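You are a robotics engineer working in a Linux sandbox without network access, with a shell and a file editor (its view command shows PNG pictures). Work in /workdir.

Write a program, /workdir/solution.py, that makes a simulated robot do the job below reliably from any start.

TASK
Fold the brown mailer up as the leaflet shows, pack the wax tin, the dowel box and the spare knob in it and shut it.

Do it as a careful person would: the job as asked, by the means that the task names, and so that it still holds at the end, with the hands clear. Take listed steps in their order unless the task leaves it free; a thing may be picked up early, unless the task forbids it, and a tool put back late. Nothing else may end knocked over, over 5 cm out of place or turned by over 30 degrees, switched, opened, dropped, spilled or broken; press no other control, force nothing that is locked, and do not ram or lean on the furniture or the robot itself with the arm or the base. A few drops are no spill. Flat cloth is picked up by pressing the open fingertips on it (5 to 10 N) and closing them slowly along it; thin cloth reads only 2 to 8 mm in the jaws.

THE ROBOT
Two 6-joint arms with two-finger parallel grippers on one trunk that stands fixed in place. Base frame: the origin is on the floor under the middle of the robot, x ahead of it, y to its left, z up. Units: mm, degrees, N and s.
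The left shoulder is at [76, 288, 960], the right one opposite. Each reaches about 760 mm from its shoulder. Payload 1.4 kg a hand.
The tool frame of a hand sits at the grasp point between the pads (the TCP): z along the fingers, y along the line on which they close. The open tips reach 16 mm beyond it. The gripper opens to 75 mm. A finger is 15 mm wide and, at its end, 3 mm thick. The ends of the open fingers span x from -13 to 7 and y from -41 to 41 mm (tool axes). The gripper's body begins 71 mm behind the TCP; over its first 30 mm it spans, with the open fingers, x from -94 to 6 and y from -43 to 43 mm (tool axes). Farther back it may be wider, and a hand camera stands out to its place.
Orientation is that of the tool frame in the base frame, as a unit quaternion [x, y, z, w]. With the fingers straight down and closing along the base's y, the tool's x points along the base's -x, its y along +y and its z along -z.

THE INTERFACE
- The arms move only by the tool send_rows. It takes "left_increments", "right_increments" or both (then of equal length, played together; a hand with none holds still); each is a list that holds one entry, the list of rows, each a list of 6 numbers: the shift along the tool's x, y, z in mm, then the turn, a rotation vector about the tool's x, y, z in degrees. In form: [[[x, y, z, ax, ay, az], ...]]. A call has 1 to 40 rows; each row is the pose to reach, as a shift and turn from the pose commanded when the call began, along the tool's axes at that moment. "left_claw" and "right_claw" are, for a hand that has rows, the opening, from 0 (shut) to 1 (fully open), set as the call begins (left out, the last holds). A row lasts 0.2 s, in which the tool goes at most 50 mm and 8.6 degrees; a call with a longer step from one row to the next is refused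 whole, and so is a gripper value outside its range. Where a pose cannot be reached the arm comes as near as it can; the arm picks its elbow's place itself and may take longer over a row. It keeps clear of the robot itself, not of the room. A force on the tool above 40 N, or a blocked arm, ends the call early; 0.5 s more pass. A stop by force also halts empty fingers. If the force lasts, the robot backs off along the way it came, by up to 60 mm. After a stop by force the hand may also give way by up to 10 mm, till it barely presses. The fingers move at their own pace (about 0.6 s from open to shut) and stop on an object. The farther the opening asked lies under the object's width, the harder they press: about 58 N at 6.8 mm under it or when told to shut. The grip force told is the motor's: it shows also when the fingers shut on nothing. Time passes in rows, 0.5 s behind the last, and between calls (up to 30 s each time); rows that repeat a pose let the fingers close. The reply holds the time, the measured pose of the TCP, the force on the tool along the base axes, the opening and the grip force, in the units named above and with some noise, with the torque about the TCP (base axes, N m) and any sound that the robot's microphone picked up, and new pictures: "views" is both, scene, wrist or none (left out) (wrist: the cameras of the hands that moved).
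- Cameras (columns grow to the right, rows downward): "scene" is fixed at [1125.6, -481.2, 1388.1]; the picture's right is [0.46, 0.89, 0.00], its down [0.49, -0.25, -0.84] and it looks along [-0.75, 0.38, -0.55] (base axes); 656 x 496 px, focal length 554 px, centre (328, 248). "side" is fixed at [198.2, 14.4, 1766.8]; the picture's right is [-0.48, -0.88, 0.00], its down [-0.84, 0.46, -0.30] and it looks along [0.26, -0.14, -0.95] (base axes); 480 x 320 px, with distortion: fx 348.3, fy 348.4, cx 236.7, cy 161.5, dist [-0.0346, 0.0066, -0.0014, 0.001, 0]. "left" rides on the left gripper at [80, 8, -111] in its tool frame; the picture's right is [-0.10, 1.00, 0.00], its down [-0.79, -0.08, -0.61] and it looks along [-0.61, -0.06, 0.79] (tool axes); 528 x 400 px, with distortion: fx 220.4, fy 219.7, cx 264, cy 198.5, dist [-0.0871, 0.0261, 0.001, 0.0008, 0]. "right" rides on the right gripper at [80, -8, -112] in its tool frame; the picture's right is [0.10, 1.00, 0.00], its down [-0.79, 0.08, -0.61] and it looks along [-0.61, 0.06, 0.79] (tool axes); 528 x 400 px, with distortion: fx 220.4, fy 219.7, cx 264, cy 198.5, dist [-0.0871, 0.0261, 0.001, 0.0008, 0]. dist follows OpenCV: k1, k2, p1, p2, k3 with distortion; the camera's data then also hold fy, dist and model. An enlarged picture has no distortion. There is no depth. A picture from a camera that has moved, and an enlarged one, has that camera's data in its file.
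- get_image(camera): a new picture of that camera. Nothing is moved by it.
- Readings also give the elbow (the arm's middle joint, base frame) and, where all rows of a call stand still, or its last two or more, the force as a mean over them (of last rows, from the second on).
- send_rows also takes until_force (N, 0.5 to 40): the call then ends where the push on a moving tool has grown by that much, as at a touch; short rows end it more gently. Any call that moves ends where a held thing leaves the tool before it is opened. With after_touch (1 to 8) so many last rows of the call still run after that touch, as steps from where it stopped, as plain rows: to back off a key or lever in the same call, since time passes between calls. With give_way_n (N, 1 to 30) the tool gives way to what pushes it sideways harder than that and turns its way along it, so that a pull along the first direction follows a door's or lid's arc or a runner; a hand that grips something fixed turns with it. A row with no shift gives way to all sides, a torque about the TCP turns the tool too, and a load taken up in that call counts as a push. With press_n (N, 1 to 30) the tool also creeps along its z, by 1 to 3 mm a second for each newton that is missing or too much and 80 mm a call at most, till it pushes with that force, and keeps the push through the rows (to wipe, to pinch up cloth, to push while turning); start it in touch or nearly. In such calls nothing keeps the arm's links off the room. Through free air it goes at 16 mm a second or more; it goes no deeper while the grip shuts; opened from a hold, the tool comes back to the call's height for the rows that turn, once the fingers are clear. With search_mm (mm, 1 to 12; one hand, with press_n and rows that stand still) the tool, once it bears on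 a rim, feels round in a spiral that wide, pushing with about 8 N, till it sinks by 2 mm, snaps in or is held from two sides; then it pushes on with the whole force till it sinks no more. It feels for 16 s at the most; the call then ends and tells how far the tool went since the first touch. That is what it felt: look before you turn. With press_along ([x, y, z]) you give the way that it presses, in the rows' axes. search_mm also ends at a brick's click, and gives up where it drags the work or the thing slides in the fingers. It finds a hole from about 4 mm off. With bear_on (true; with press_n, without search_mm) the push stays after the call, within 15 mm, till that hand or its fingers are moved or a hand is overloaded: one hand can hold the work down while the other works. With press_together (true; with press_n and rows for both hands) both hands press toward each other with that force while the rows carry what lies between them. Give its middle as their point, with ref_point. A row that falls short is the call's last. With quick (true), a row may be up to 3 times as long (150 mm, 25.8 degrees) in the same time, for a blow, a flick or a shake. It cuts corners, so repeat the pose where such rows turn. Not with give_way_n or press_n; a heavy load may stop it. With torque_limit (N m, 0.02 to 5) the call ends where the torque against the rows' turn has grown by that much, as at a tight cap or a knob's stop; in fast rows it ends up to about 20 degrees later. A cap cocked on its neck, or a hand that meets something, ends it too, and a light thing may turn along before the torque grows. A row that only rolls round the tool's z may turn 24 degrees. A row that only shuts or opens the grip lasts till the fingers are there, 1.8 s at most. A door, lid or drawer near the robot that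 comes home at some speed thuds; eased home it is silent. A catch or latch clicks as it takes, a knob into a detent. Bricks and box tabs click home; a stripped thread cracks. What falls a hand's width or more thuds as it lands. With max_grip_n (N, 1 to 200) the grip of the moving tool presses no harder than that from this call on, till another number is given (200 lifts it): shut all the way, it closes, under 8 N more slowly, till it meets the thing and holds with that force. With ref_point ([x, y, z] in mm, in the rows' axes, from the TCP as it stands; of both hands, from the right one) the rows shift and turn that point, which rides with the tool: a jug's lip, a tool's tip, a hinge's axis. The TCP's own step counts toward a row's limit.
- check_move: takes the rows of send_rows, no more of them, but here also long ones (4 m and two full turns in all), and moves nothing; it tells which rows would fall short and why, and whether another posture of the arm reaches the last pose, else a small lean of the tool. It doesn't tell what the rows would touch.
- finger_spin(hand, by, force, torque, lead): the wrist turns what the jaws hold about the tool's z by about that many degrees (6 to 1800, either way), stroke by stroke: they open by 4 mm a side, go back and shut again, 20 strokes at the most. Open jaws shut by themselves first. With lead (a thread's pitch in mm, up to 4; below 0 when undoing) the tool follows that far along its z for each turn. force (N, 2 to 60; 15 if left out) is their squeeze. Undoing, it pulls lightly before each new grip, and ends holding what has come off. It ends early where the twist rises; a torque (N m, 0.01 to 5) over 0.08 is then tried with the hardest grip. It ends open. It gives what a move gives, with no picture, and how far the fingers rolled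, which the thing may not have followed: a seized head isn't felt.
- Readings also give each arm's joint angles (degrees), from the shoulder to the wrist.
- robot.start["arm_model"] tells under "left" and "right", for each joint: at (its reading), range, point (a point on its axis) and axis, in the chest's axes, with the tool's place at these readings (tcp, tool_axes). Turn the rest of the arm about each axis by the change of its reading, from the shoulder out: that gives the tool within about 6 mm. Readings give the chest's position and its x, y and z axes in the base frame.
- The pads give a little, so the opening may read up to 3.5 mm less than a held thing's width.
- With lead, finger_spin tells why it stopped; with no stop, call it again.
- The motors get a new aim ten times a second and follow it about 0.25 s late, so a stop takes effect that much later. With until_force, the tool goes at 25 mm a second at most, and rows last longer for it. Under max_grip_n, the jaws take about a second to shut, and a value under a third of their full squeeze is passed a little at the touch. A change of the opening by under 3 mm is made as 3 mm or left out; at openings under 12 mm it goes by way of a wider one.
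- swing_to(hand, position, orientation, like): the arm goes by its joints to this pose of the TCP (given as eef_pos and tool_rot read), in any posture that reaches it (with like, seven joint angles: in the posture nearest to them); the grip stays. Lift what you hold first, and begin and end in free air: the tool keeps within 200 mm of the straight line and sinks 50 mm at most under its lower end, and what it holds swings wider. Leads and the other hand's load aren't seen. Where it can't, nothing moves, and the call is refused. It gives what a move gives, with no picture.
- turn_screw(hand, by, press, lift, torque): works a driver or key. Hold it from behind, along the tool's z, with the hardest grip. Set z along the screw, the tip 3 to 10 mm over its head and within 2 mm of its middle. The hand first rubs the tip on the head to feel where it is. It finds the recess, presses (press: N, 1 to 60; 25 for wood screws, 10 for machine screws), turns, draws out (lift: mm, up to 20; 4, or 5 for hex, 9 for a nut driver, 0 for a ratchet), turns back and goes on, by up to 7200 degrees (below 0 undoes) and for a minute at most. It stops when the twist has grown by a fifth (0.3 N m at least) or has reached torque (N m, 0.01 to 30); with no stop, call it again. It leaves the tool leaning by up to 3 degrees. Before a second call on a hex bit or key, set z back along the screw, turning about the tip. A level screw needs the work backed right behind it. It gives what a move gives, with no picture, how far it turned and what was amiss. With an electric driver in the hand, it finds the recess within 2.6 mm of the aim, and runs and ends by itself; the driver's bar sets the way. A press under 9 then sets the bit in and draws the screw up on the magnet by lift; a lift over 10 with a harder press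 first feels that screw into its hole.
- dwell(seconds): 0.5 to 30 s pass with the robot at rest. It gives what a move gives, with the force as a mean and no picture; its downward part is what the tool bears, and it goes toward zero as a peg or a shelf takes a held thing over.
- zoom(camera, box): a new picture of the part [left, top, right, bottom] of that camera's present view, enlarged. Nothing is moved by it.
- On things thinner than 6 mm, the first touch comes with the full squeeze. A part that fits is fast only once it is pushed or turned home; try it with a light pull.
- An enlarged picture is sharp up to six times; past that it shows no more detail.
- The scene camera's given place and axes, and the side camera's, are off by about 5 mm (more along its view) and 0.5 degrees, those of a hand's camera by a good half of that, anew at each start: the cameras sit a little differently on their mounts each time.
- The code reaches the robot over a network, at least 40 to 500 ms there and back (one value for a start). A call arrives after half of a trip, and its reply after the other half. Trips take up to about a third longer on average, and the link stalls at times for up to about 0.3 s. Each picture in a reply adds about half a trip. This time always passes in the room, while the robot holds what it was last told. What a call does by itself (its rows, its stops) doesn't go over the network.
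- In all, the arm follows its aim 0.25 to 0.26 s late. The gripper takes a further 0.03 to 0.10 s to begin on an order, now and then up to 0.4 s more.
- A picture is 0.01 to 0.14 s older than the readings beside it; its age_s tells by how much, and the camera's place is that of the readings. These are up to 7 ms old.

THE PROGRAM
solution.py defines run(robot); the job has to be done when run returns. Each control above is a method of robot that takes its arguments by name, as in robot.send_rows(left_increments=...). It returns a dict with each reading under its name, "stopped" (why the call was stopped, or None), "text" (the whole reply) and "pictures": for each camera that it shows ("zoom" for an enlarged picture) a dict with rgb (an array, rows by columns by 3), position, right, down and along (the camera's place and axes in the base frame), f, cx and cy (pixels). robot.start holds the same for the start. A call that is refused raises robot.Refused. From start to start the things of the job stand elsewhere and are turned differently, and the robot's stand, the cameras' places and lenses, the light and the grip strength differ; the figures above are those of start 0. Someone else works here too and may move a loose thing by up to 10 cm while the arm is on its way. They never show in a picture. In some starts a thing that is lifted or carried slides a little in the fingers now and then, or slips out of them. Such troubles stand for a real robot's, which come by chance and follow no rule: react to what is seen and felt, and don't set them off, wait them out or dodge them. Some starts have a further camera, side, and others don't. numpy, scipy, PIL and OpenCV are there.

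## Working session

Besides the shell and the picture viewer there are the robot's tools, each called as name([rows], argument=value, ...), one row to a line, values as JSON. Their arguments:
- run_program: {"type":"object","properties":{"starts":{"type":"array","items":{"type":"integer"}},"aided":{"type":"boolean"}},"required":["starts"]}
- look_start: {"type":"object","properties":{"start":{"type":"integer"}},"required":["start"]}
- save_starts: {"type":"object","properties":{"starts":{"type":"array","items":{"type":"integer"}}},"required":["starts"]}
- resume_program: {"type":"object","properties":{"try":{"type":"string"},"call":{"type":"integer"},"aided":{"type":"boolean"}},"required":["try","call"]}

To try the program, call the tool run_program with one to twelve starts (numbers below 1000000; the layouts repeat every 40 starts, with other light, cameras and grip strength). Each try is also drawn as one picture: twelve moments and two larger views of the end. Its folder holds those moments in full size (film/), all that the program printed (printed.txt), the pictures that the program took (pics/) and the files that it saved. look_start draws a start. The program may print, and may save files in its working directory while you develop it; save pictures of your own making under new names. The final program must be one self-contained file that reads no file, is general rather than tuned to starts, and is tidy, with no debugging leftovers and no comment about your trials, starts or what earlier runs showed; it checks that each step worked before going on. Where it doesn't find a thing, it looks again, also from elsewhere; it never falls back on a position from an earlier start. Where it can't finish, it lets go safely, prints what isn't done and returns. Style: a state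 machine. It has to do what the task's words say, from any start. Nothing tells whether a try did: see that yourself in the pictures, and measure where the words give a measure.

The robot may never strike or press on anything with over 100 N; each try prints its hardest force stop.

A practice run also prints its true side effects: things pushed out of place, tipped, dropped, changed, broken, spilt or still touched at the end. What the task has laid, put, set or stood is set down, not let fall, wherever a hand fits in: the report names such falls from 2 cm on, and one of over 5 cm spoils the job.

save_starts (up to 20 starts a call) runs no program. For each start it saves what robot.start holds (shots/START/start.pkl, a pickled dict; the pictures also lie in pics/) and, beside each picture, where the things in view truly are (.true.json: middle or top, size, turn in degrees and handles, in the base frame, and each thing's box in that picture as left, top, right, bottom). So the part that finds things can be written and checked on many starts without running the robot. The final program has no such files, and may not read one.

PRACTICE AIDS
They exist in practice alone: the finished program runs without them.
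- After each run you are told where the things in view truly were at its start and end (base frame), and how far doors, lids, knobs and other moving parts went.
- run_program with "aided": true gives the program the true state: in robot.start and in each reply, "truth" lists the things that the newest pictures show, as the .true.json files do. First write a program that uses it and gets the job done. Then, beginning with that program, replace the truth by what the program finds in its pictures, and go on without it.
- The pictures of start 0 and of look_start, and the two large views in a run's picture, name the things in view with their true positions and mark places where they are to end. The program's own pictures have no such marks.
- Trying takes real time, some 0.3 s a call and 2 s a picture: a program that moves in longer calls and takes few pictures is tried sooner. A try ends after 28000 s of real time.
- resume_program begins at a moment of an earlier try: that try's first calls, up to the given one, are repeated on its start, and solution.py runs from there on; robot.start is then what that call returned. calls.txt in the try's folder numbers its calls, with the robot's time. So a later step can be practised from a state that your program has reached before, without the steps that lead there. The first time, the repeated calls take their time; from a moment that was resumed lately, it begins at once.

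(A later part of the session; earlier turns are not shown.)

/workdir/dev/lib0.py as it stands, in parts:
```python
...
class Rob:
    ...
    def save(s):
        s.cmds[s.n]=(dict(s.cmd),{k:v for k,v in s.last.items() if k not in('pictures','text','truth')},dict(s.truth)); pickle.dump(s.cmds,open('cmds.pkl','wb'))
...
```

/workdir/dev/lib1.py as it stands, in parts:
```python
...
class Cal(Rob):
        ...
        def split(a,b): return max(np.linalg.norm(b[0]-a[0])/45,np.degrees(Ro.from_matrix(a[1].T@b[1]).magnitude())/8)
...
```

View /workdir/runs/107_start148/film.png

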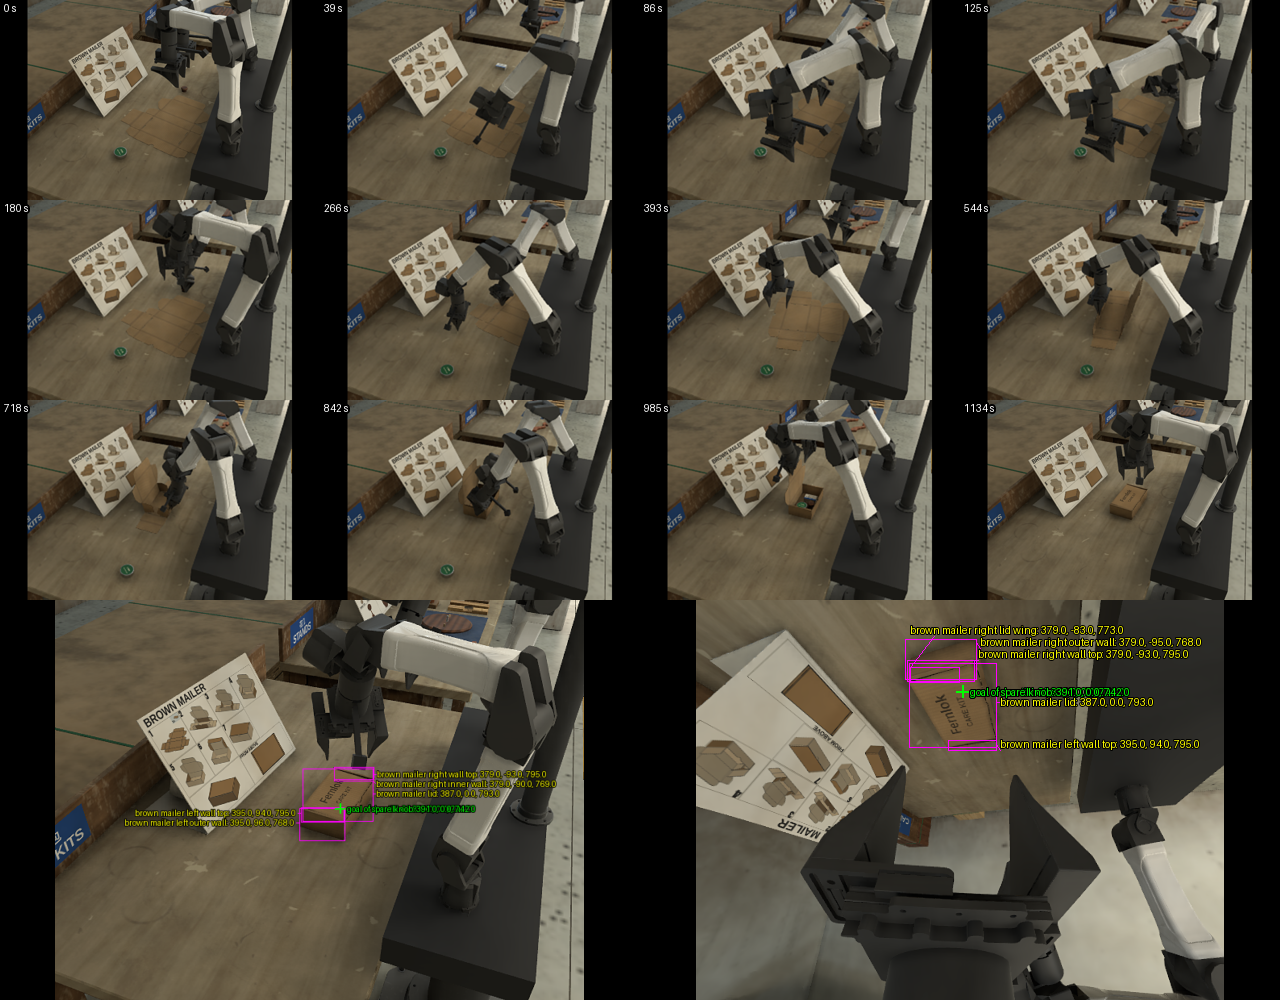

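run_program(starts=[149,150,151,152,153,154])

```text
start 149: the program ran to its end; ended at 1180 s after 600 calls; force stops 0; side effects: none; picture: runs/108_start149/film.png
truly, at the start (base frame, mm): brown mailer middle [484.0, -28.0, 741.0], turned 134.0 degrees; wax tin middle [430.0, 352.0, 750.0], turned 81.0 degrees; brown mailer inside top [481.0, -31.0, 742.0], turned 134.0 degrees; dowel box middle [512.0, -270.0, 750.0], turned 126.0 degrees; spare knob middle [684.0, -214.0, 751.0], turned -50.0 degrees; brown mailer right inner wall middle [359.0, 103.0, 741.0], turned to 0.0 degrees (shut 90.0, open 0.0); brown mailer right wall top middle [379.0, 82.0, 741.0], turned to 0.0 degrees (shut 90.0, open 0.0); brown mailer right outer wall middle [399.0, 61.0, 741.0], turned to -0.0 degrees (shut 90.0, open 0.0); brown mailer right back ear middle [344.0, 1.0, 741.0], turned to 0.0 degrees (shut 90.0, open 0.0); brown mailer tuck flap middle [308.0, -196.0, 741.0], turned to -0.0 degrees (shut 90.0, open 0.0); brown mailer lid middle [365.0, -142.0, 741.0], turned to -0.0 degrees (shut 90.0, open 0.0); brown mailer right front ear middle [461.0, 113.0, 741.0], turned to -0.0 degrees (shut 90.0, open 0.0); brown mailer right lid wing middle [289.0, -66.0, 741.0], turned to 0.0 degrees (shut 90.0, open 0.0); brown mailer back wall middle [424.0, -85.0, 741.0], turned to -0.0 degrees (shut 90.0, open 0.0); brown mailer left lid wing middle [438.0, -221.0, 741.0], turned to 0.0 degrees (shut 90.0, open 0.0); brown mailer left back ear middle [507.0, -170.0, 741.0], turned to 0.0 degrees (shut 90.0, open 0.0)
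truly, at the end (base frame, mm): brown mailer middle [367.0, 1.0, 741.0], turned -97.0 degrees; wax tin middle [379.0, 33.0, 752.0], turned 104.0 degrees; brown mailer inside top [371.0, 0.0, 742.0], turned -97.0 degrees; dowel box middle [358.0, -41.0, 752.0], turned 173.0 degrees; spare knob middle [342.0, 7.0, 753.0], turned -87.0 degrees; brown mailer right wall top middle [355.0, -92.0, 795.0], turned to 94.3 degrees (shut 90.0, open 0.0); brown mailer left wall top middle [379.0, 94.0, 795.0], turned to 88.3 degrees (shut 90.0, open 0.0); brown mailer right front ear middle [324.0, -88.0, 767.0], turned to 89.5 degrees (shut 90.0, open 0.0); brown mailer right lid wing middle [355.0, -83.0, 773.0], turned to 97.9 degrees (shut 90.0, open 0.0); brown mailer right outer wall middle [355.0, -94.0, 768.0], turned to 89.5 degrees (shut 90.0, open 0.0); brown mailer right inner wall middle [356.0, -89.0, 768.0], turned to 84.9 degrees (shut 90.0, open 0.0); brown mailer right back ear middle [386.0, -96.0, 766.0], turned to 89.5 degrees (shut 90.0, open 0.0); brown mailer left front ear middle [347.0, 98.0, 767.0], turned to 89.5 degrees (shut 90.0, open 0.0); brown mailer lid middle [367.0, 1.0, 793.0], turned to 90.8 degrees (shut 90.0, open 0.0); brown mailer left lid wing middle [376.0, 84.0, 773.0], turned to 100.9 degrees (shut 90.0, open 0.0); brown mailer left outer wall middle [379.0, 96.0, 768.0], turned to 89.5 degrees (shut 90.0, open 0.0)
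truly, parts that move: brown mailer right inner wall turns from 90 (shut) to 0 (open) degrees: 0 at the start, 0 to 107.2 on the way, 84.9 at the end; brown mailer right wall top turns from 90 (shut) to 0 (open) degrees: 0 at the start, -0.4 to 100.9 on the way, 94.3 at the end; brown mailer right outer wall turns from 90 (shut) to 0 (open) degrees: -0 at the start, -2.2 to 90.5 on the way, 89.5 at the end; brown mailer right back ear turns from 90 (shut) to 0 (open) degrees: 0 at the start, -3.2 to 151.2 on the way, 89.5 at the end; brown mailer tuck flap turns from 90 (shut) to 0 (open) degrees: -0 at the start, -4.3 to 114.6 on the way, 88.8 at the end; brown mailer lid turns from 90 (shut) to 0 (open) degrees: -0 at the start, -35.3 to 90.8 on the way, 90.8 at the end; brown mailer right front ear turns from 90 (shut) to 0 (open) degrees: -0 at the start, -13.2 to 154.9 on the way, 89.5 at the end; brown mailer right lid wing turns from 90 (shut) to 0 (open) degrees: 0 at the start, -0.2 to 164.5 on the way, 97.9 at the end
The mailer is folded, packed and shut.

start 150: the program ran to its end; ended at 1060 s after 555 calls; force stops 0; side effects: none; picture: runs/108_start150/film.png
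truly, at the start (base frame, mm): brown mailer middle [456.0, 119.0, 741.0], turned -145.0 degrees; wax tin middle [549.0, 402.0, 750.0], turned -121.0 degrees; brown mailer inside top [459.0, 116.0, 742.0], turned -145.0 degrees; dowel box middle [673.0, -289.0, 750.0], turned 166.0 degrees; spare knob middle [479.0, -194.0, 751.0], turned -40.0 degrees; brown mailer right front ear middle [313.0, 117.0, 741.0], turned to -0.0 degrees (shut 90.0, open 0.0); brown mailer front wall middle [408.0, 187.0, 741.0], turned to 0.0 degrees (shut 90.0, open 0.0); brown mailer right outer wall middle [356.0, 48.0, 741.0], turned to -0.0 degrees (shut 90.0, open 0.0); brown mailer right wall top middle [332.0, 31.0, 741.0], turned to -0.0 degrees (shut 90.0, open 0.0); brown mailer right inner wall middle [309.0, 14.0, 741.0], turned to -0.0 degrees (shut 90.0, open 0.0); brown mailer right back ear middle [407.0, -16.0, 741.0], turned to 0.0 degrees (shut 90.0, open 0.0); brown mailer left front ear middle [505.0, 254.0, 741.0], turned to -0.0 degrees (shut 90.0, open 0.0); brown mailer back wall middle [505.0, 51.0, 741.0], turned to -0.0 degrees (shut 90.0, open 0.0); brown mailer left outer wall middle [557.0, 190.0, 741.0], turned to -0.0 degrees (shut 90.0, open 0.0); brown mailer left wall top middle [580.0, 207.0, 741.0], turned to 0.0 degrees (shut 90.0, open 0.0); brown mailer right lid wing middle [465.0, -79.0, 741.0], turned to 0.0 degrees (shut 90.0, open 0.0)
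truly, at the end (base frame, mm): brown mailer middle [364.0, -1.0, 741.0], turned -97.0 degrees; wax tin middle [386.0, 33.0, 752.0], turned -99.0 degrees; brown mailer inside top [368.0, -1.0, 742.0], turned -97.0 degrees; dowel box middle [353.0, -41.0, 752.0], turned 172.0 degrees; spare knob middle [344.0, 6.0, 753.0], turned -78.0 degrees; brown mailer right wall top middle [353.0, -94.0, 795.0], turned to 88.8 degrees (shut 90.0, open 0.0); brown mailer left wall top middle [376.0, 92.0, 795.0], turned to 88.4 degrees (shut 90.0, open 0.0); brown mailer right lid wing middle [353.0, -84.0, 773.0], turned to 99.0 degrees (shut 90.0, open 0.0); brown mailer right front ear middle [321.0, -89.0, 767.0], turned to 89.5 degrees (shut 90.0, open 0.0); brown mailer right outer wall middle [352.0, -96.0, 768.0], turned to 89.5 degrees (shut 90.0, open 0.0); brown mailer right inner wall middle [353.0, -91.0, 769.0], turned to 90.4 degrees (shut 90.0, open 0.0); brown mailer right back ear middle [383.0, -97.0, 766.0], turned to 89.5 degrees (shut 90.0, open 0.0); brown mailer left front ear middle [344.0, 96.0, 767.0], turned to 89.5 degrees (shut 90.0, open 0.0); brown mailer lid middle [364.0, -1.0, 793.0], turned to 90.8 degrees (shut 90.0, open 0.0); brown mailer left lid wing middle [373.0, 83.0, 773.0], turned to 101.0 degrees (shut 90.0, open 0.0); brown mailer left outer wall middle [376.0, 95.0, 768.0], turned to 89.5 degrees (shut 90.0, open 0.0)
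truly, parts that move: brown mailer right front ear turns from 90 (shut) to 0 (open) degrees: -0 at the start, -8.5 to 154.8 on the way, 89.5 at the end; brown mailer front wall turns from 90 (shut) to 0 (open) degrees: 0 at the start, -25.3 to 144.8 on the way, 89 at the end; brown mailer right outer wall turns from 90 (shut) to 0 (open) degrees: -0 at the start, -2.1 to 90.5 on the way, 89.5 at the end; brown mailer right wall top turns from 90 (shut) to 0 (open) degrees: -0 at the start, -0.4 to 101 on the way, 88.8 at the end; brown mailer right inner wall turns from 90 (shut) to 0 (open) degrees: -0 at the start, -0 to 108 on the way, 90.4 at the end; brown mailer right back ear turns from 90 (shut) to 0 (open) degrees: 0 at the start, -4.1 to 151.6 on the way, 89.5 at the end; brown mailer left front ear turns from 90 (shut) to 0 (open) degrees: -0 at the start, -8.5 to 153.2 on the way, 89.5 at the end; brown mailer back wall turns from 90 (shut) to 0 (open) degrees: -0 at the start, -0 to 143.6 on the way, 91.4 at the end
The mailer is folded, packed and shut.

start 151: the program ran to its end; ended at 991 s after 564 calls; force stops 0; side effects: none; picture: runs/108_start151/film.png
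truly, at the start (base frame, mm): brown mailer middle [347.0, -88.0, 741.0], turned 117.0 degrees; wax tin middle [340.0, 275.0, 750.0], turned 5.0 degrees; brown mailer inside top [344.0, -90.0, 742.0], turned 117.0 degrees; dowel box middle [328.0, -488.0, 750.0], turned 179.0 degrees; spare knob middle [541.0, -189.0, 751.0], turned 141.0 degrees; brown mailer right wall top middle [278.0, 48.0, 741.0], turned to 0.0 degrees (shut 90.0, open 0.0); brown mailer right inner wall middle [265.0, 73.0, 741.0], turned to 0.0 degrees (shut 90.0, open 0.0); brown mailer right outer wall middle [292.0, 21.0, 741.0], turned to 0.0 degrees (shut 90.0, open 0.0); brown mailer right back ear middle [221.0, -20.0, 741.0], turned to 0.0 degrees (shut 90.0, open 0.0); brown mailer right front ear middle [366.0, 54.0, 741.0], turned to -0.0 degrees (shut 90.0, open 0.0); brown mailer left back ear middle [328.0, -230.0, 741.0], turned to 0.0 degrees (shut 90.0, open 0.0); brown mailer left lid wing middle [247.0, -260.0, 741.0], turned to 0.0 degrees (shut 90.0, open 0.0); brown mailer left inner wall middle [429.0, -250.0, 741.0], turned to 0.0 degrees (shut 90.0, open 0.0); brown mailer left wall top middle [416.0, -224.0, 741.0], turned to 0.0 degrees (shut 90.0, open 0.0); brown mailer right lid wing middle [150.0, -68.0, 741.0], turned to 0.0 degrees (shut 90.0, open 0.0); brown mailer left outer wall middle [403.0, -198.0, 741.0], turned to -0.0 degrees (shut 90.0, open 0.0)
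truly, at the end (base frame, mm): brown mailer middle [363.0, 2.0, 741.0], turned -95.0 degrees; wax tin middle [377.0, 38.0, 752.0], turned 28.0 degrees; brown mailer inside top [367.0, 1.0, 742.0], turned -95.0 degrees; dowel box middle [357.0, -42.0, 752.0], turned 176.0 degrees; spare knob middle [341.0, 5.0, 753.0], turned 104.0 degrees; brown mailer right wall top middle [354.0, -92.0, 795.0], turned to 87.2 degrees (shut 90.0, open 0.0); brown mailer left wall top middle [372.0, 95.0, 795.0], turned to 87.2 degrees (shut 90.0, open 0.0); brown mailer right front ear middle [323.0, -88.0, 767.0], turned to 89.5 degrees (shut 90.0, open 0.0); brown mailer right lid wing middle [354.0, -82.0, 773.0], turned to 99.0 degrees (shut 90.0, open 0.0); brown mailer right outer wall middle [354.0, -94.0, 768.0], turned to 89.5 degrees (shut 90.0, open 0.0); brown mailer right inner wall middle [355.0, -89.0, 769.0], turned to 92.0 degrees (shut 90.0, open 0.0); brown mailer right back ear middle [385.0, -94.0, 766.0], turned to 89.5 degrees (shut 90.0, open 0.0); brown mailer left front ear middle [340.0, 98.0, 767.0], turned to 89.5 degrees (shut 90.0, open 0.0); brown mailer lid middle [363.0, 2.0, 793.0], turned to 90.8 degrees (shut 90.0, open 0.0); brown mailer left lid wing middle [370.0, 86.0, 773.0], turned to 98.2 degrees (shut 90.0, open 0.0); brown mailer left outer wall middle [372.0, 97.0, 768.0], turned to 89.5 degrees (shut 90.0, open 0.0)
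truly, parts that move: brown mailer right wall top turns from 90 (shut) to 0 (open) degrees: 0 at the start, -0.3 to 101 on the way, 87.2 at the end; brown mailer right inner wall turns from 90 (shut) to 0 (open) degrees: 0 at the start, 0 to 108.5 on the way, 92 at the end; brown mailer right outer wall turns from 90 (shut) to 0 (open) degrees: 0 at the start, -2.3 to 90.5 on the way, 89.5 at the end; brown mailer right back ear turns from 90 (shut) to 0 (open) degrees: 0 at the start, -2.7 to 151.4 on the way, 89.5 at the end; brown mailer right front ear turns from 90 (shut) to 0 (open) degrees: -0 at the start, -9 to 155.6 on the way, 89.5 at the end; brown mailer left back ear turns from 90 (shut) to 0 (open) degrees: 0 at the start, 0 to 151.8 on the way, 89.5 at the end; brown mailer left lid wing turns from 90 (shut) to 0 (open) degrees: 0 at the start, -0.2 to 165.5 on the way, 98.2 at the end; brown mailer left inner wall turns from 90 (shut) to 0 (open) degrees: 0 at the start, 0 to 108 on the way, 92.1 at the end
The mailer is folded, packed and shut.

start 152: the program ran to its end; ended at 1128 s after 616 calls; force stops 2, the hardest at 40 N; side effects: none; picture: runs/108_start152/film.png
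truly, at the start (base frame, mm): brown mailer middle [271.0, -126.0, 741.0], turned -53.0 degrees; wax tin middle [256.0, 196.0, 750.0], turned -147.0 degrees; brown mailer inside top [274.0, -123.0, 742.0], turned -53.0 degrees; dowel box middle [469.0, -295.0, 750.0], turned 21.0 degrees; spare knob middle [460.0, -470.0, 751.0], turned -70.0 degrees; brown mailer left back ear middle [265.0, 18.0, 741.0], turned to 0.0 degrees (shut 90.0, open 0.0); brown mailer left outer wall middle [197.0, -27.0, 741.0], turned to 0.0 degrees (shut 90.0, open 0.0); brown mailer back wall middle [337.0, -76.0, 741.0], turned to -0.0 degrees (shut 90.0, open 0.0); brown mailer left wall top middle [179.0, -4.0, 741.0], turned to 0.0 degrees (shut 90.0, open 0.0); brown mailer left lid wing middle [339.0, 61.0, 741.0], turned to 0.0 degrees (shut 90.0, open 0.0); brown mailer left inner wall middle [162.0, 19.0, 741.0], turned to 0.0 degrees (shut 90.0, open 0.0); brown mailer lid middle [402.0, -26.0, 741.0], turned to -0.0 degrees (shut 90.0, open 0.0); brown mailer left front ear middle [135.0, -80.0, 741.0], turned to -0.0 degrees (shut 90.0, open 0.0); brown mailer front wall middle [205.0, -175.0, 741.0], turned to 0.0 degrees (shut 90.0, open 0.0); brown mailer tuck flap middle [465.0, 21.0, 741.0], turned to -0.0 degrees (shut 90.0, open 0.0); brown mailer right back ear middle [407.0, -171.0, 741.0], turned to 0.0 degrees (shut 90.0, open 0.0)
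truly, at the end (base frame, mm): brown mailer middle [361.0, -3.0, 741.0], turned -98.0 degrees; wax tin middle [374.0, 31.0, 752.0], turned -66.0 degrees; brown mailer inside top [365.0, -4.0, 742.0], turned -98.0 degrees; dowel box middle [355.0, -43.0, 752.0], turned -8.0 degrees; spare knob middle [338.0, 3.0, 753.0], turned -108.0 degrees; brown mailer right wall top middle [348.0, -96.0, 795.0], turned to 89.0 degrees (shut 90.0, open 0.0); brown mailer left wall top middle [374.0, 90.0, 795.0], turned to 94.1 degrees (shut 90.0, open 0.0); brown mailer right lid wing middle [348.0, -85.0, 773.0], turned to 102.2 degrees (shut 90.0, open 0.0); brown mailer right front ear middle [316.0, -91.0, 767.0], turned to 89.5 degrees (shut 90.0, open 0.0); brown mailer right outer wall middle [348.0, -98.0, 768.0], turned to 89.5 degrees (shut 90.0, open 0.0); brown mailer right inner wall middle [348.0, -94.0, 769.0], turned to 91.2 degrees (shut 90.0, open 0.0); brown mailer right back ear middle [379.0, -100.0, 766.0], turned to 89.5 degrees (shut 90.0, open 0.0); brown mailer lid middle [361.0, -3.0, 793.0], turned to 90.7 degrees (shut 90.0, open 0.0); brown mailer left lid wing middle [371.0, 80.0, 773.0], turned to 100.3 degrees (shut 90.0, open 0.0); brown mailer left outer wall middle [374.0, 92.0, 768.0], turned to 89.5 degrees (shut 90.0, open 0.0); brown mailer left inner wall middle [374.0, 87.0, 768.0], turned to 85.1 degrees (shut 90.0, open 0.0)
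truly, parts that move: brown mailer left back ear turns from 90 (shut) to 0 (open) degrees: 0 at the start, 0 to 152.6 on the way, 89.5 at the end; brown mailer left outer wall turns from 90 (shut) to 0 (open) degrees: 0 at the start, -0.9 to 90.5 on the way, 89.5 at the end; brown mailer back wall turns from 90 (shut) to 0 (open) degrees: -0 at the start, -0.1 to 143 on the way, 91.4 at the end; brown mailer left wall top turns from 90 (shut) to 0 (open) degrees: 0 at the start, -0.1 to 100.9 on the way, 94.1 at the end; brown mailer left lid wing turns from 90 (shut) to 0 (open) degrees: 0 at the start, -0.3 to 168.6 on the way, 100.3 at the end; brown mailer left inner wall turns from 90 (shut) to 0 (open) degrees: 0 at the start, 0 to 108 on the way, 85.1 at the end; brown mailer lid turns from 90 (shut) to 0 (open) degrees: -0 at the start, -35.4 to 90.8 on the way, 90.7 at the end; brown mailer left front ear turns from 90 (shut) to 0 (open) degrees: -0 at the start, -14.2 to 155.7 on the way, 89.5 at the end
The mailer is folded, packed and shut.

start 153: the program ran to its end; ended at 999 s after 584 calls; force stops 0; side effects: none; picture: runs/108_start153/film.png
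truly, at the start (base frame, mm): brown mailer middle [393.0, 123.0, 741.0], turned -100.0 degrees; wax tin middle [510.0, 503.0, 750.0], turned -15.0 degrees; brown mailer inside top [397.0, 122.0, 742.0], turned -100.0 degrees; dowel box middle [420.0, -148.0, 750.0], turned 130.0 degrees; spare knob middle [419.0, -314.0, 751.0], turned -176.0 degrees; brown mailer left wall top middle [420.0, 273.0, 741.0], turned to 0.0 degrees (shut 90.0, open 0.0); brown mailer left front ear middle [333.0, 253.0, 741.0], turned to -0.0 degrees (shut 90.0, open 0.0); brown mailer left outer wall middle [414.0, 244.0, 741.0], turned to -0.0 degrees (shut 90.0, open 0.0); brown mailer right inner wall middle [362.0, -55.0, 741.0], turned to 0.0 degrees (shut 90.0, open 0.0); brown mailer left inner wall middle [425.0, 301.0, 741.0], turned to 0.0 degrees (shut 90.0, open 0.0); brown mailer right wall top middle [367.0, -27.0, 741.0], turned to 0.0 degrees (shut 90.0, open 0.0); brown mailer right outer wall middle [372.0, 2.0, 741.0], turned to -0.0 degrees (shut 90.0, open 0.0); brown mailer right front ear middle [292.0, 21.0, 741.0], turned to -0.0 degrees (shut 90.0, open 0.0); brown mailer left back ear middle [494.0, 225.0, 741.0], turned to 0.0 degrees (shut 90.0, open 0.0); brown mailer front wall middle [312.0, 137.0, 741.0], turned to 0.0 degrees (shut 90.0, open 0.0); brown mailer right back ear middle [453.0, -7.0, 741.0], turned to 0.0 degrees (shut 90.0, open 0.0)
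truly, at the end (base frame, mm): brown mailer middle [387.0, 4.0, 741.0], turned -93.0 degrees; wax tin middle [395.0, 38.0, 752.0], turned 9.0 degrees; brown mailer inside top [391.0, 4.0, 742.0], turned -93.0 degrees; dowel box middle [378.0, -39.0, 752.0], turned 176.0 degrees; spare knob middle [362.0, 9.0, 753.0], turned 156.0 degrees; brown mailer right wall top middle [381.0, -90.0, 795.0], turned to 87.9 degrees (shut 90.0, open 0.0); brown mailer left wall top middle [392.0, 97.0, 795.0], turned to 94.5 degrees (shut 90.0, open 0.0); brown mailer right front ear middle [349.0, -88.0, 767.0], turned to 89.5 degrees (shut 90.0, open 0.0); brown mailer right lid wing middle [381.0, -79.0, 773.0], turned to 102.3 degrees (shut 90.0, open 0.0); brown mailer right outer wall middle [381.0, -92.0, 768.0], turned to 89.5 degrees (shut 90.0, open 0.0); brown mailer right inner wall middle [381.0, -87.0, 769.0], turned to 92.3 degrees (shut 90.0, open 0.0); brown mailer left front ear middle [361.0, 99.0, 767.0], turned to 89.5 degrees (shut 90.0, open 0.0); brown mailer right back ear middle [412.0, -92.0, 766.0], turned to 89.5 degrees (shut 90.0, open 0.0); brown mailer lid middle [387.0, 4.0, 793.0], turned to 91.1 degrees (shut 90.0, open 0.0); brown mailer left lid wing middle [391.0, 87.0, 773.0], turned to 100.8 degrees (shut 90.0, open 0.0); brown mailer left outer wall middle [393.0, 100.0, 768.0], turned to 89.5 degrees (shut 90.0, open 0.0)
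truly, parts that move: brown mailer left wall top turns from 90 (shut) to 0 (open) degrees: 0 at the start, -0.1 to 102.9 on the way, 94.5 at the end; brown mailer left front ear turns from 90 (shut) to 0 (open) degrees: -0 at the start, -12.4 to 158.3 on the way, 89.5 at the end; brown mailer left outer wall turns from 90 (shut) to 0 (open) degrees: -0 at the start, -1.2 to 90.5 on the way, 89.5 at the end; brown mailer right inner wall turns from 90 (shut) to 0 (open) degrees: 0 at the start, 0 to 107.4 on the way, 92.3 at the end; brown mailer left inner wall turns from 90 (shut) to 0 (open) degrees: 0 at the start, 0 to 108 on the way, 84.7 at the end; brown mailer right wall top turns from 90 (shut) to 0 (open) degrees: 0 at the start, -0.6 to 100.8 on the way, 87.9 at the end; brown mailer right outer wall turns from 90 (shut) to 0 (open) degrees: -0 at the start, -2.1 to 90.4 on the way, 89.5 at the end; brown mailer right front ear turns from 90 (shut) to 0 (open) degrees: -0 at the start, -12.4 to 154.8 on the way, 89.5 at the end
The mailer is folded, packed and shut.

start 154: the program ran to its end; ended at 1058 s after 522 calls; force stops 2, the hardest at 40 N; side effects: none; picture: runs/108_start154/film.png
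truly, at the start (base frame, mm): brown mailer middle [475.0, 162.0, 741.0], turned 147.0 degrees; wax tin middle [408.0, 400.0, 750.0], turned 49.0 degrees; brown mailer inside top [473.0, 158.0, 742.0], turned 147.0 degrees; dowel box middle [334.0, -163.0, 750.0], turned 32.0 degrees; spare knob middle [563.0, -109.0, 751.0], turned -18.0 degrees; brown mailer right outer wall middle [372.0, 228.0, 741.0], turned to -0.0 degrees (shut 90.0, open 0.0); brown mailer right wall top middle [347.0, 244.0, 741.0], turned to 0.0 degrees (shut 90.0, open 0.0); brown mailer right back ear middle [332.0, 157.0, 741.0], turned to 0.0 degrees (shut 90.0, open 0.0); brown mailer right inner wall middle [323.0, 259.0, 741.0], turned to 0.0 degrees (shut 90.0, open 0.0); brown mailer right front ear middle [420.0, 294.0, 741.0], turned to -0.0 degrees (shut 90.0, open 0.0); brown mailer right lid wing middle [294.0, 79.0, 741.0], turned to 0.0 degrees (shut 90.0, open 0.0); brown mailer back wall middle [430.0, 92.0, 741.0], turned to -0.0 degrees (shut 90.0, open 0.0); brown mailer front wall middle [520.0, 231.0, 741.0], turned to 0.0 degrees (shut 90.0, open 0.0); brown mailer lid middle [386.0, 23.0, 741.0], turned to -0.0 degrees (shut 90.0, open 0.0); brown mailer tuck flap middle [343.0, -43.0, 741.0], turned to 0.0 degrees (shut 90.0, open 0.0); brown mailer left back ear middle [530.0, 29.0, 741.0], turned to 0.0 degrees (shut 90.0, open 0.0)
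truly, at the end (base frame, mm): brown mailer middle [371.0, -5.0, 741.0], turned -98.0 degrees; wax tin middle [390.0, 29.0, 752.0], turned 72.0 degrees; brown mailer inside top [374.0, -6.0, 742.0], turned -98.0 degrees; dowel box middle [359.0, -48.0, 752.0], turned -7.0 degrees; spare knob middle [347.0, 0.0, 753.0], turned -55.0 degrees; brown mailer right wall top middle [358.0, -98.0, 795.0], turned to 89.0 degrees (shut 90.0, open 0.0); brown mailer left wall top middle [383.0, 88.0, 795.0], turned to 87.9 degrees (shut 90.0, open 0.0); brown mailer right lid wing middle [358.0, -88.0, 773.0], turned to 101.3 degrees (shut 90.0, open 0.0); brown mailer right front ear middle [327.0, -94.0, 767.0], turned to 89.5 degrees (shut 90.0, open 0.0); brown mailer right outer wall middle [358.0, -100.0, 768.0], turned to 89.5 degrees (shut 90.0, open 0.0); brown mailer right inner wall middle [358.0, -96.0, 769.0], turned to 91.1 degrees (shut 90.0, open 0.0); brown mailer right back ear middle [389.0, -102.0, 766.0], turned to 89.5 degrees (shut 90.0, open 0.0); brown mailer left front ear middle [351.0, 92.0, 767.0], turned to 89.5 degrees (shut 90.0, open 0.0); brown mailer lid middle [370.0, -5.0, 793.0], turned to 90.8 degrees (shut 90.0, open 0.0); brown mailer left lid wing middle [380.0, 78.0, 773.0], turned to 102.0 degrees (shut 90.0, open 0.0); brown mailer left outer wall middle [383.0, 90.0, 768.0], turned to 89.5 degrees (shut 90.0, open 0.0)
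truly, parts that move: brown mailer right outer wall turns from 90 (shut) to 0 (open) degrees: -0 at the start, -2.1 to 90.5 on the way, 89.5 at the end; brown mailer right wall top turns from 90 (shut) to 0 (open) degrees: 0 at the start, -0.4 to 103.2 on the way, 89 at the end; brown mailer right back ear turns from 90 (shut) to 0 (open) degrees: 0 at the start, -3.4 to 150.3 on the way, 89.5 at the end; brown mailer right inner wall turns from 90 (shut) to 0 (open) degrees: 0 at the start, 0 to 107.4 on the way, 91.1 at the end; brown mailer right front ear turns from 90 (shut) to 0 (open) degrees: -0 at the start, -14.6 to 159.4 on the way, 89.5 at the end; brown mailer right lid wing turns from 90 (shut) to 0 (open) degrees: 0 at the start, -0.1 to 170.1 on the way, 101.3 at the end; brown mailer back wall turns from 90 (shut) to 0 (open) degrees: -0 at the start, -0 to 143.4 on the way, 91.3 at the end; brown mailer front wall turns from 90 (shut) to 0 (open) degrees: 0 at the start, -24.5 to 147.8 on the way, 89.1 at the end
In "sides": a move was stopped (stopped in row 1 (left hand): the force on the tool passed its limit at 40 N (the readings are from after the stop); the commanded pose is now the measured one).
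The mailer is folded, packed and shut.
```

```bash
cd /workdir && cat src/*.py | cmp - solution.py && cmp solution.py runs/108_start154/solution.py && echo "same file"; 
R=$(ls -d runs/10[3-8]_start*); echo "tries: $(echo $R | wc -w)"; for d in $R; do cmp -s $d/solution.py solution.py || echo "other version: $d"; done
echo "finished: $(for d in $R; do tail -1 $d/printed.txt; done | sort | uniq -c)"
echo slips: $(grep -l "left the tool" $(for d in $R; do echo $d/printed.txt; done) | cut -d/ -f2); echo missed: $(grep -l "jaws missed" $(for d in $R; do echo $d/printed.txt; done) | cut -d/ -f2)
grep -h "^In" $(for d in $R; do echo $d/printed.txt; done) | sed -E 's/row [0-9]+ \([a-z]+ hand\)//' | cut -c1-110 | sort | uniq -c
echo; for d in $(ls -d runs/08[6-9]_* runs/09[0-9]_* runs/10[0-2]_*); do echo "$(basename $d): $(tail -1 $d/printed.txt 2>/dev/null | cut -c1-60)"; done | grep -v -E "09[67]_" 
python - <<'E'
from PIL import Image, ImageDraw
import glob
runs=[glob.glob('runs/*_start%d'%s)[-1] for s in (141,142,143,144,145,146,148,149,150,151,152,153,154)]
W,H=190,145
M=Image.new('RGB',(W*8,H*7))
for i,r in enumerate(runs):
    ps=sorted(glob.glob(r+'/pics/*_zoom.png'),key=lambda p:int(p.split('/')[-1].split('_')[0]))
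    n=int(ps[-1].split('/')[-1].split('_')[0]); ps=[p for p in ps if int(p.split('/')[-1].split('_')[0])>n-4]
    for j,p in enumerate(ps):
        im=Image.open(p).convert('RGB'); im.thumbnail((W,H))
        ImageDraw.Draw(im).text((2,2),r[-3:],fill='yellow')
        M.paste(im,(((i%2)*4+j)*W,(i//2)*H))
M.save('dev/ends_zoom_141_154.png')
E
```

```text
same file
tries: 40
finished:      40 The mailer is folded, packed and shut.
slips: 103_start117 104_start123 105_start129 105_start131 106_start132 107_start141 107_start146
missed: 106_start132 106_start137
      1 In "align": a move was stopped (stopped in : the force on the tool passed its limit at 40 N (the readings are 
      4 In "clear": a move was stopped (stopped in : the held thing left the tool; the commanded pose is now the measu
      2 In "clear": the jaws missed the thing.
      4 In "pack": a move was stopped (stopped in : the held thing left the tool; the commanded pose is now the measur
      1 In "sides": a move was stopped (stopped in : the force on the tool passed its limit at 40 N (the readings are 
      1 In "sides": the mailer is not where it was.

086_start69: Could not go on (dev stop at tuck 867). Not done: shutting t
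087_start69: In "pack": injected slip.
088_start69: The mailer is folded, packed and shut.
089_start70: Could not set the dowel box aside. Not done: folding the mai
089_start71: The mailer is folded, packed and shut.
089_start72: The mailer is folded, packed and shut.
089_start73: The mailer is folded, packed and shut.
090_start57: Could not set the spare knob aside. Not done: folding the ma
090_start6: Could not go on (dev stop at align 181). Not done: folding t
090_start70: Could not go on (dev stop at align 143). Not done: folding t
091_start29: Could not go on (dev stop at align 143). Not done: folding t
091_start57: Could not go on (dev stop at align 143). Not done: folding t
091_start70: Could not go on (dev stop at align 143). Not done: folding t
092_start70: Could not lift the front wall. Not done: folding the mailer,
092_start74: The mailer is folded, packed and shut.
092_start76: Could not turn the blank. Not done: folding the mailer, pack
092_start77: The mailer is folded, packed and shut.
092_start78: The mailer is folded, packed and shut.
092_start79: The mailer is folded, packed and shut.
092_start80: The mailer is folded, packed and shut.
093_start43: The mailer is folded, packed and shut.
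093_start49: The mailer is folded, packed and shut.
093_start62: The mailer is folded, packed and shut.
093_start70: The mailer is folded, packed and shut.
093_start75: The mailer is folded, packed and shut.
093_start76: The mailer is folded, packed and shut.
094_start76: Could not go on (dev stop at raise_back 493). Not done: fold
095_start76: Could not go on (dev stop at raise_back 293). Not done: fold
098_start107: Could not go on (dev stop at raise_back 257). Not done: fold
099_start107: [531.0, 166.3, 795.3] [0.62, 0.784, 0.038, -0.003] [0.7, -0.
100_start107: [543.6, 153.4, 764.5] [0.627, 0.779, 0.018, 0.029] [-0.1, -0
101_start107: [465.6, 152.3, 761.2] [1.3, -0.7, 11.2] 52.0 None
102_start107: [485.0, 158.2, 799.6] [0.7, -0.3, -1.0] 75.0 None
```

View /workdir/dev/ends_zoom_141_154.png

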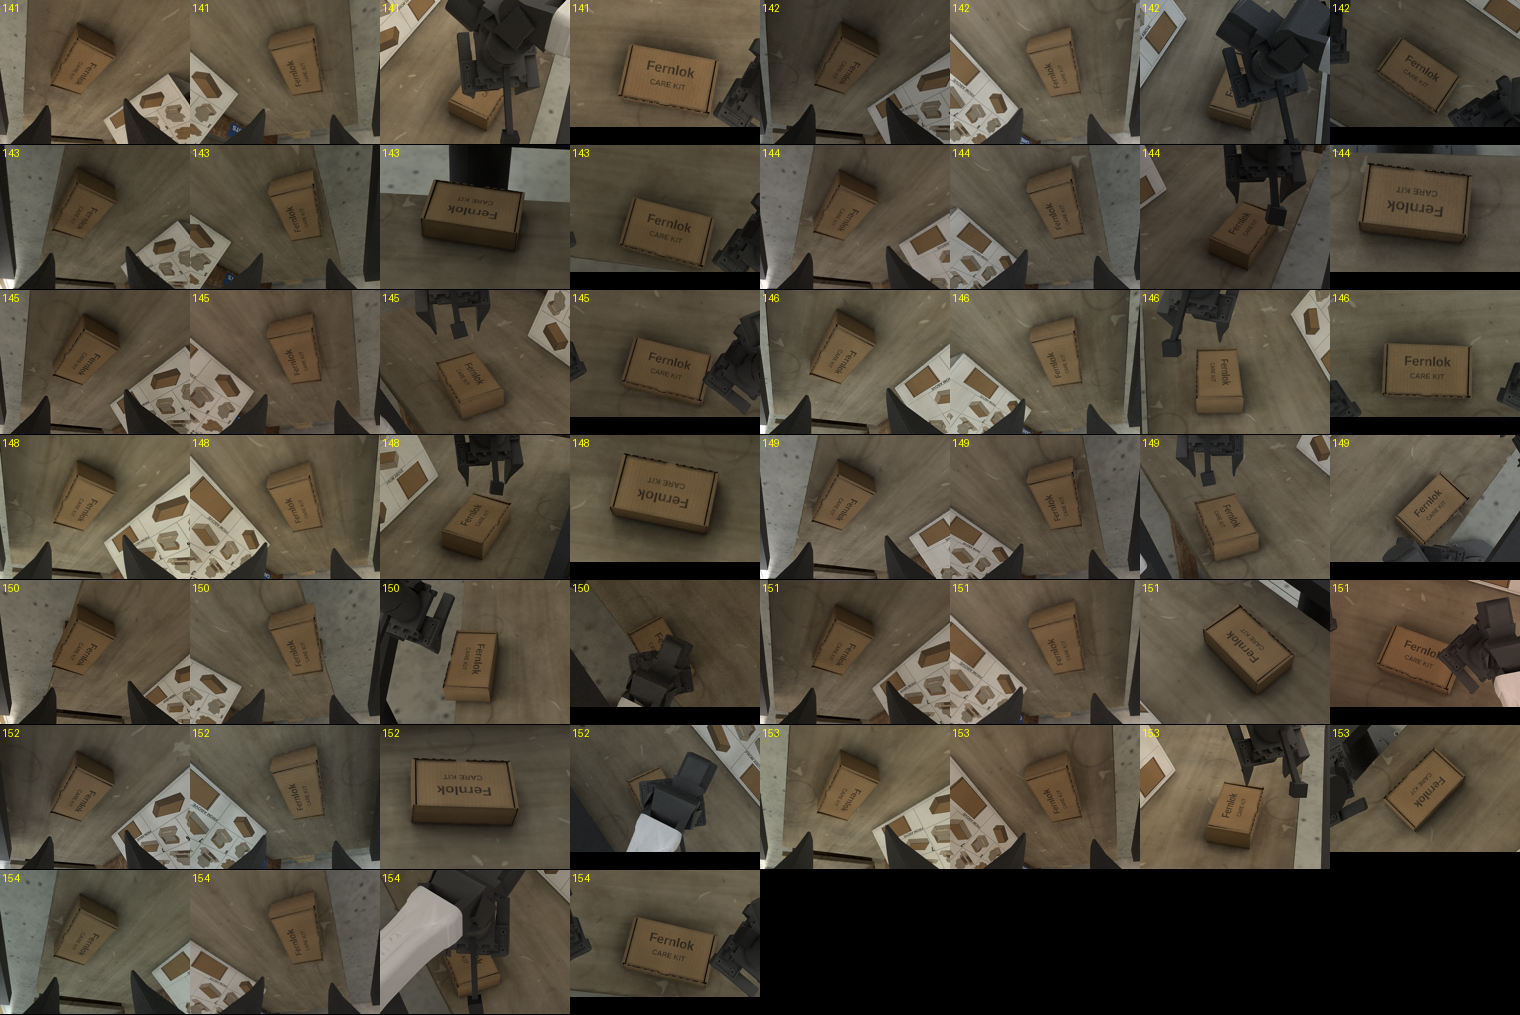

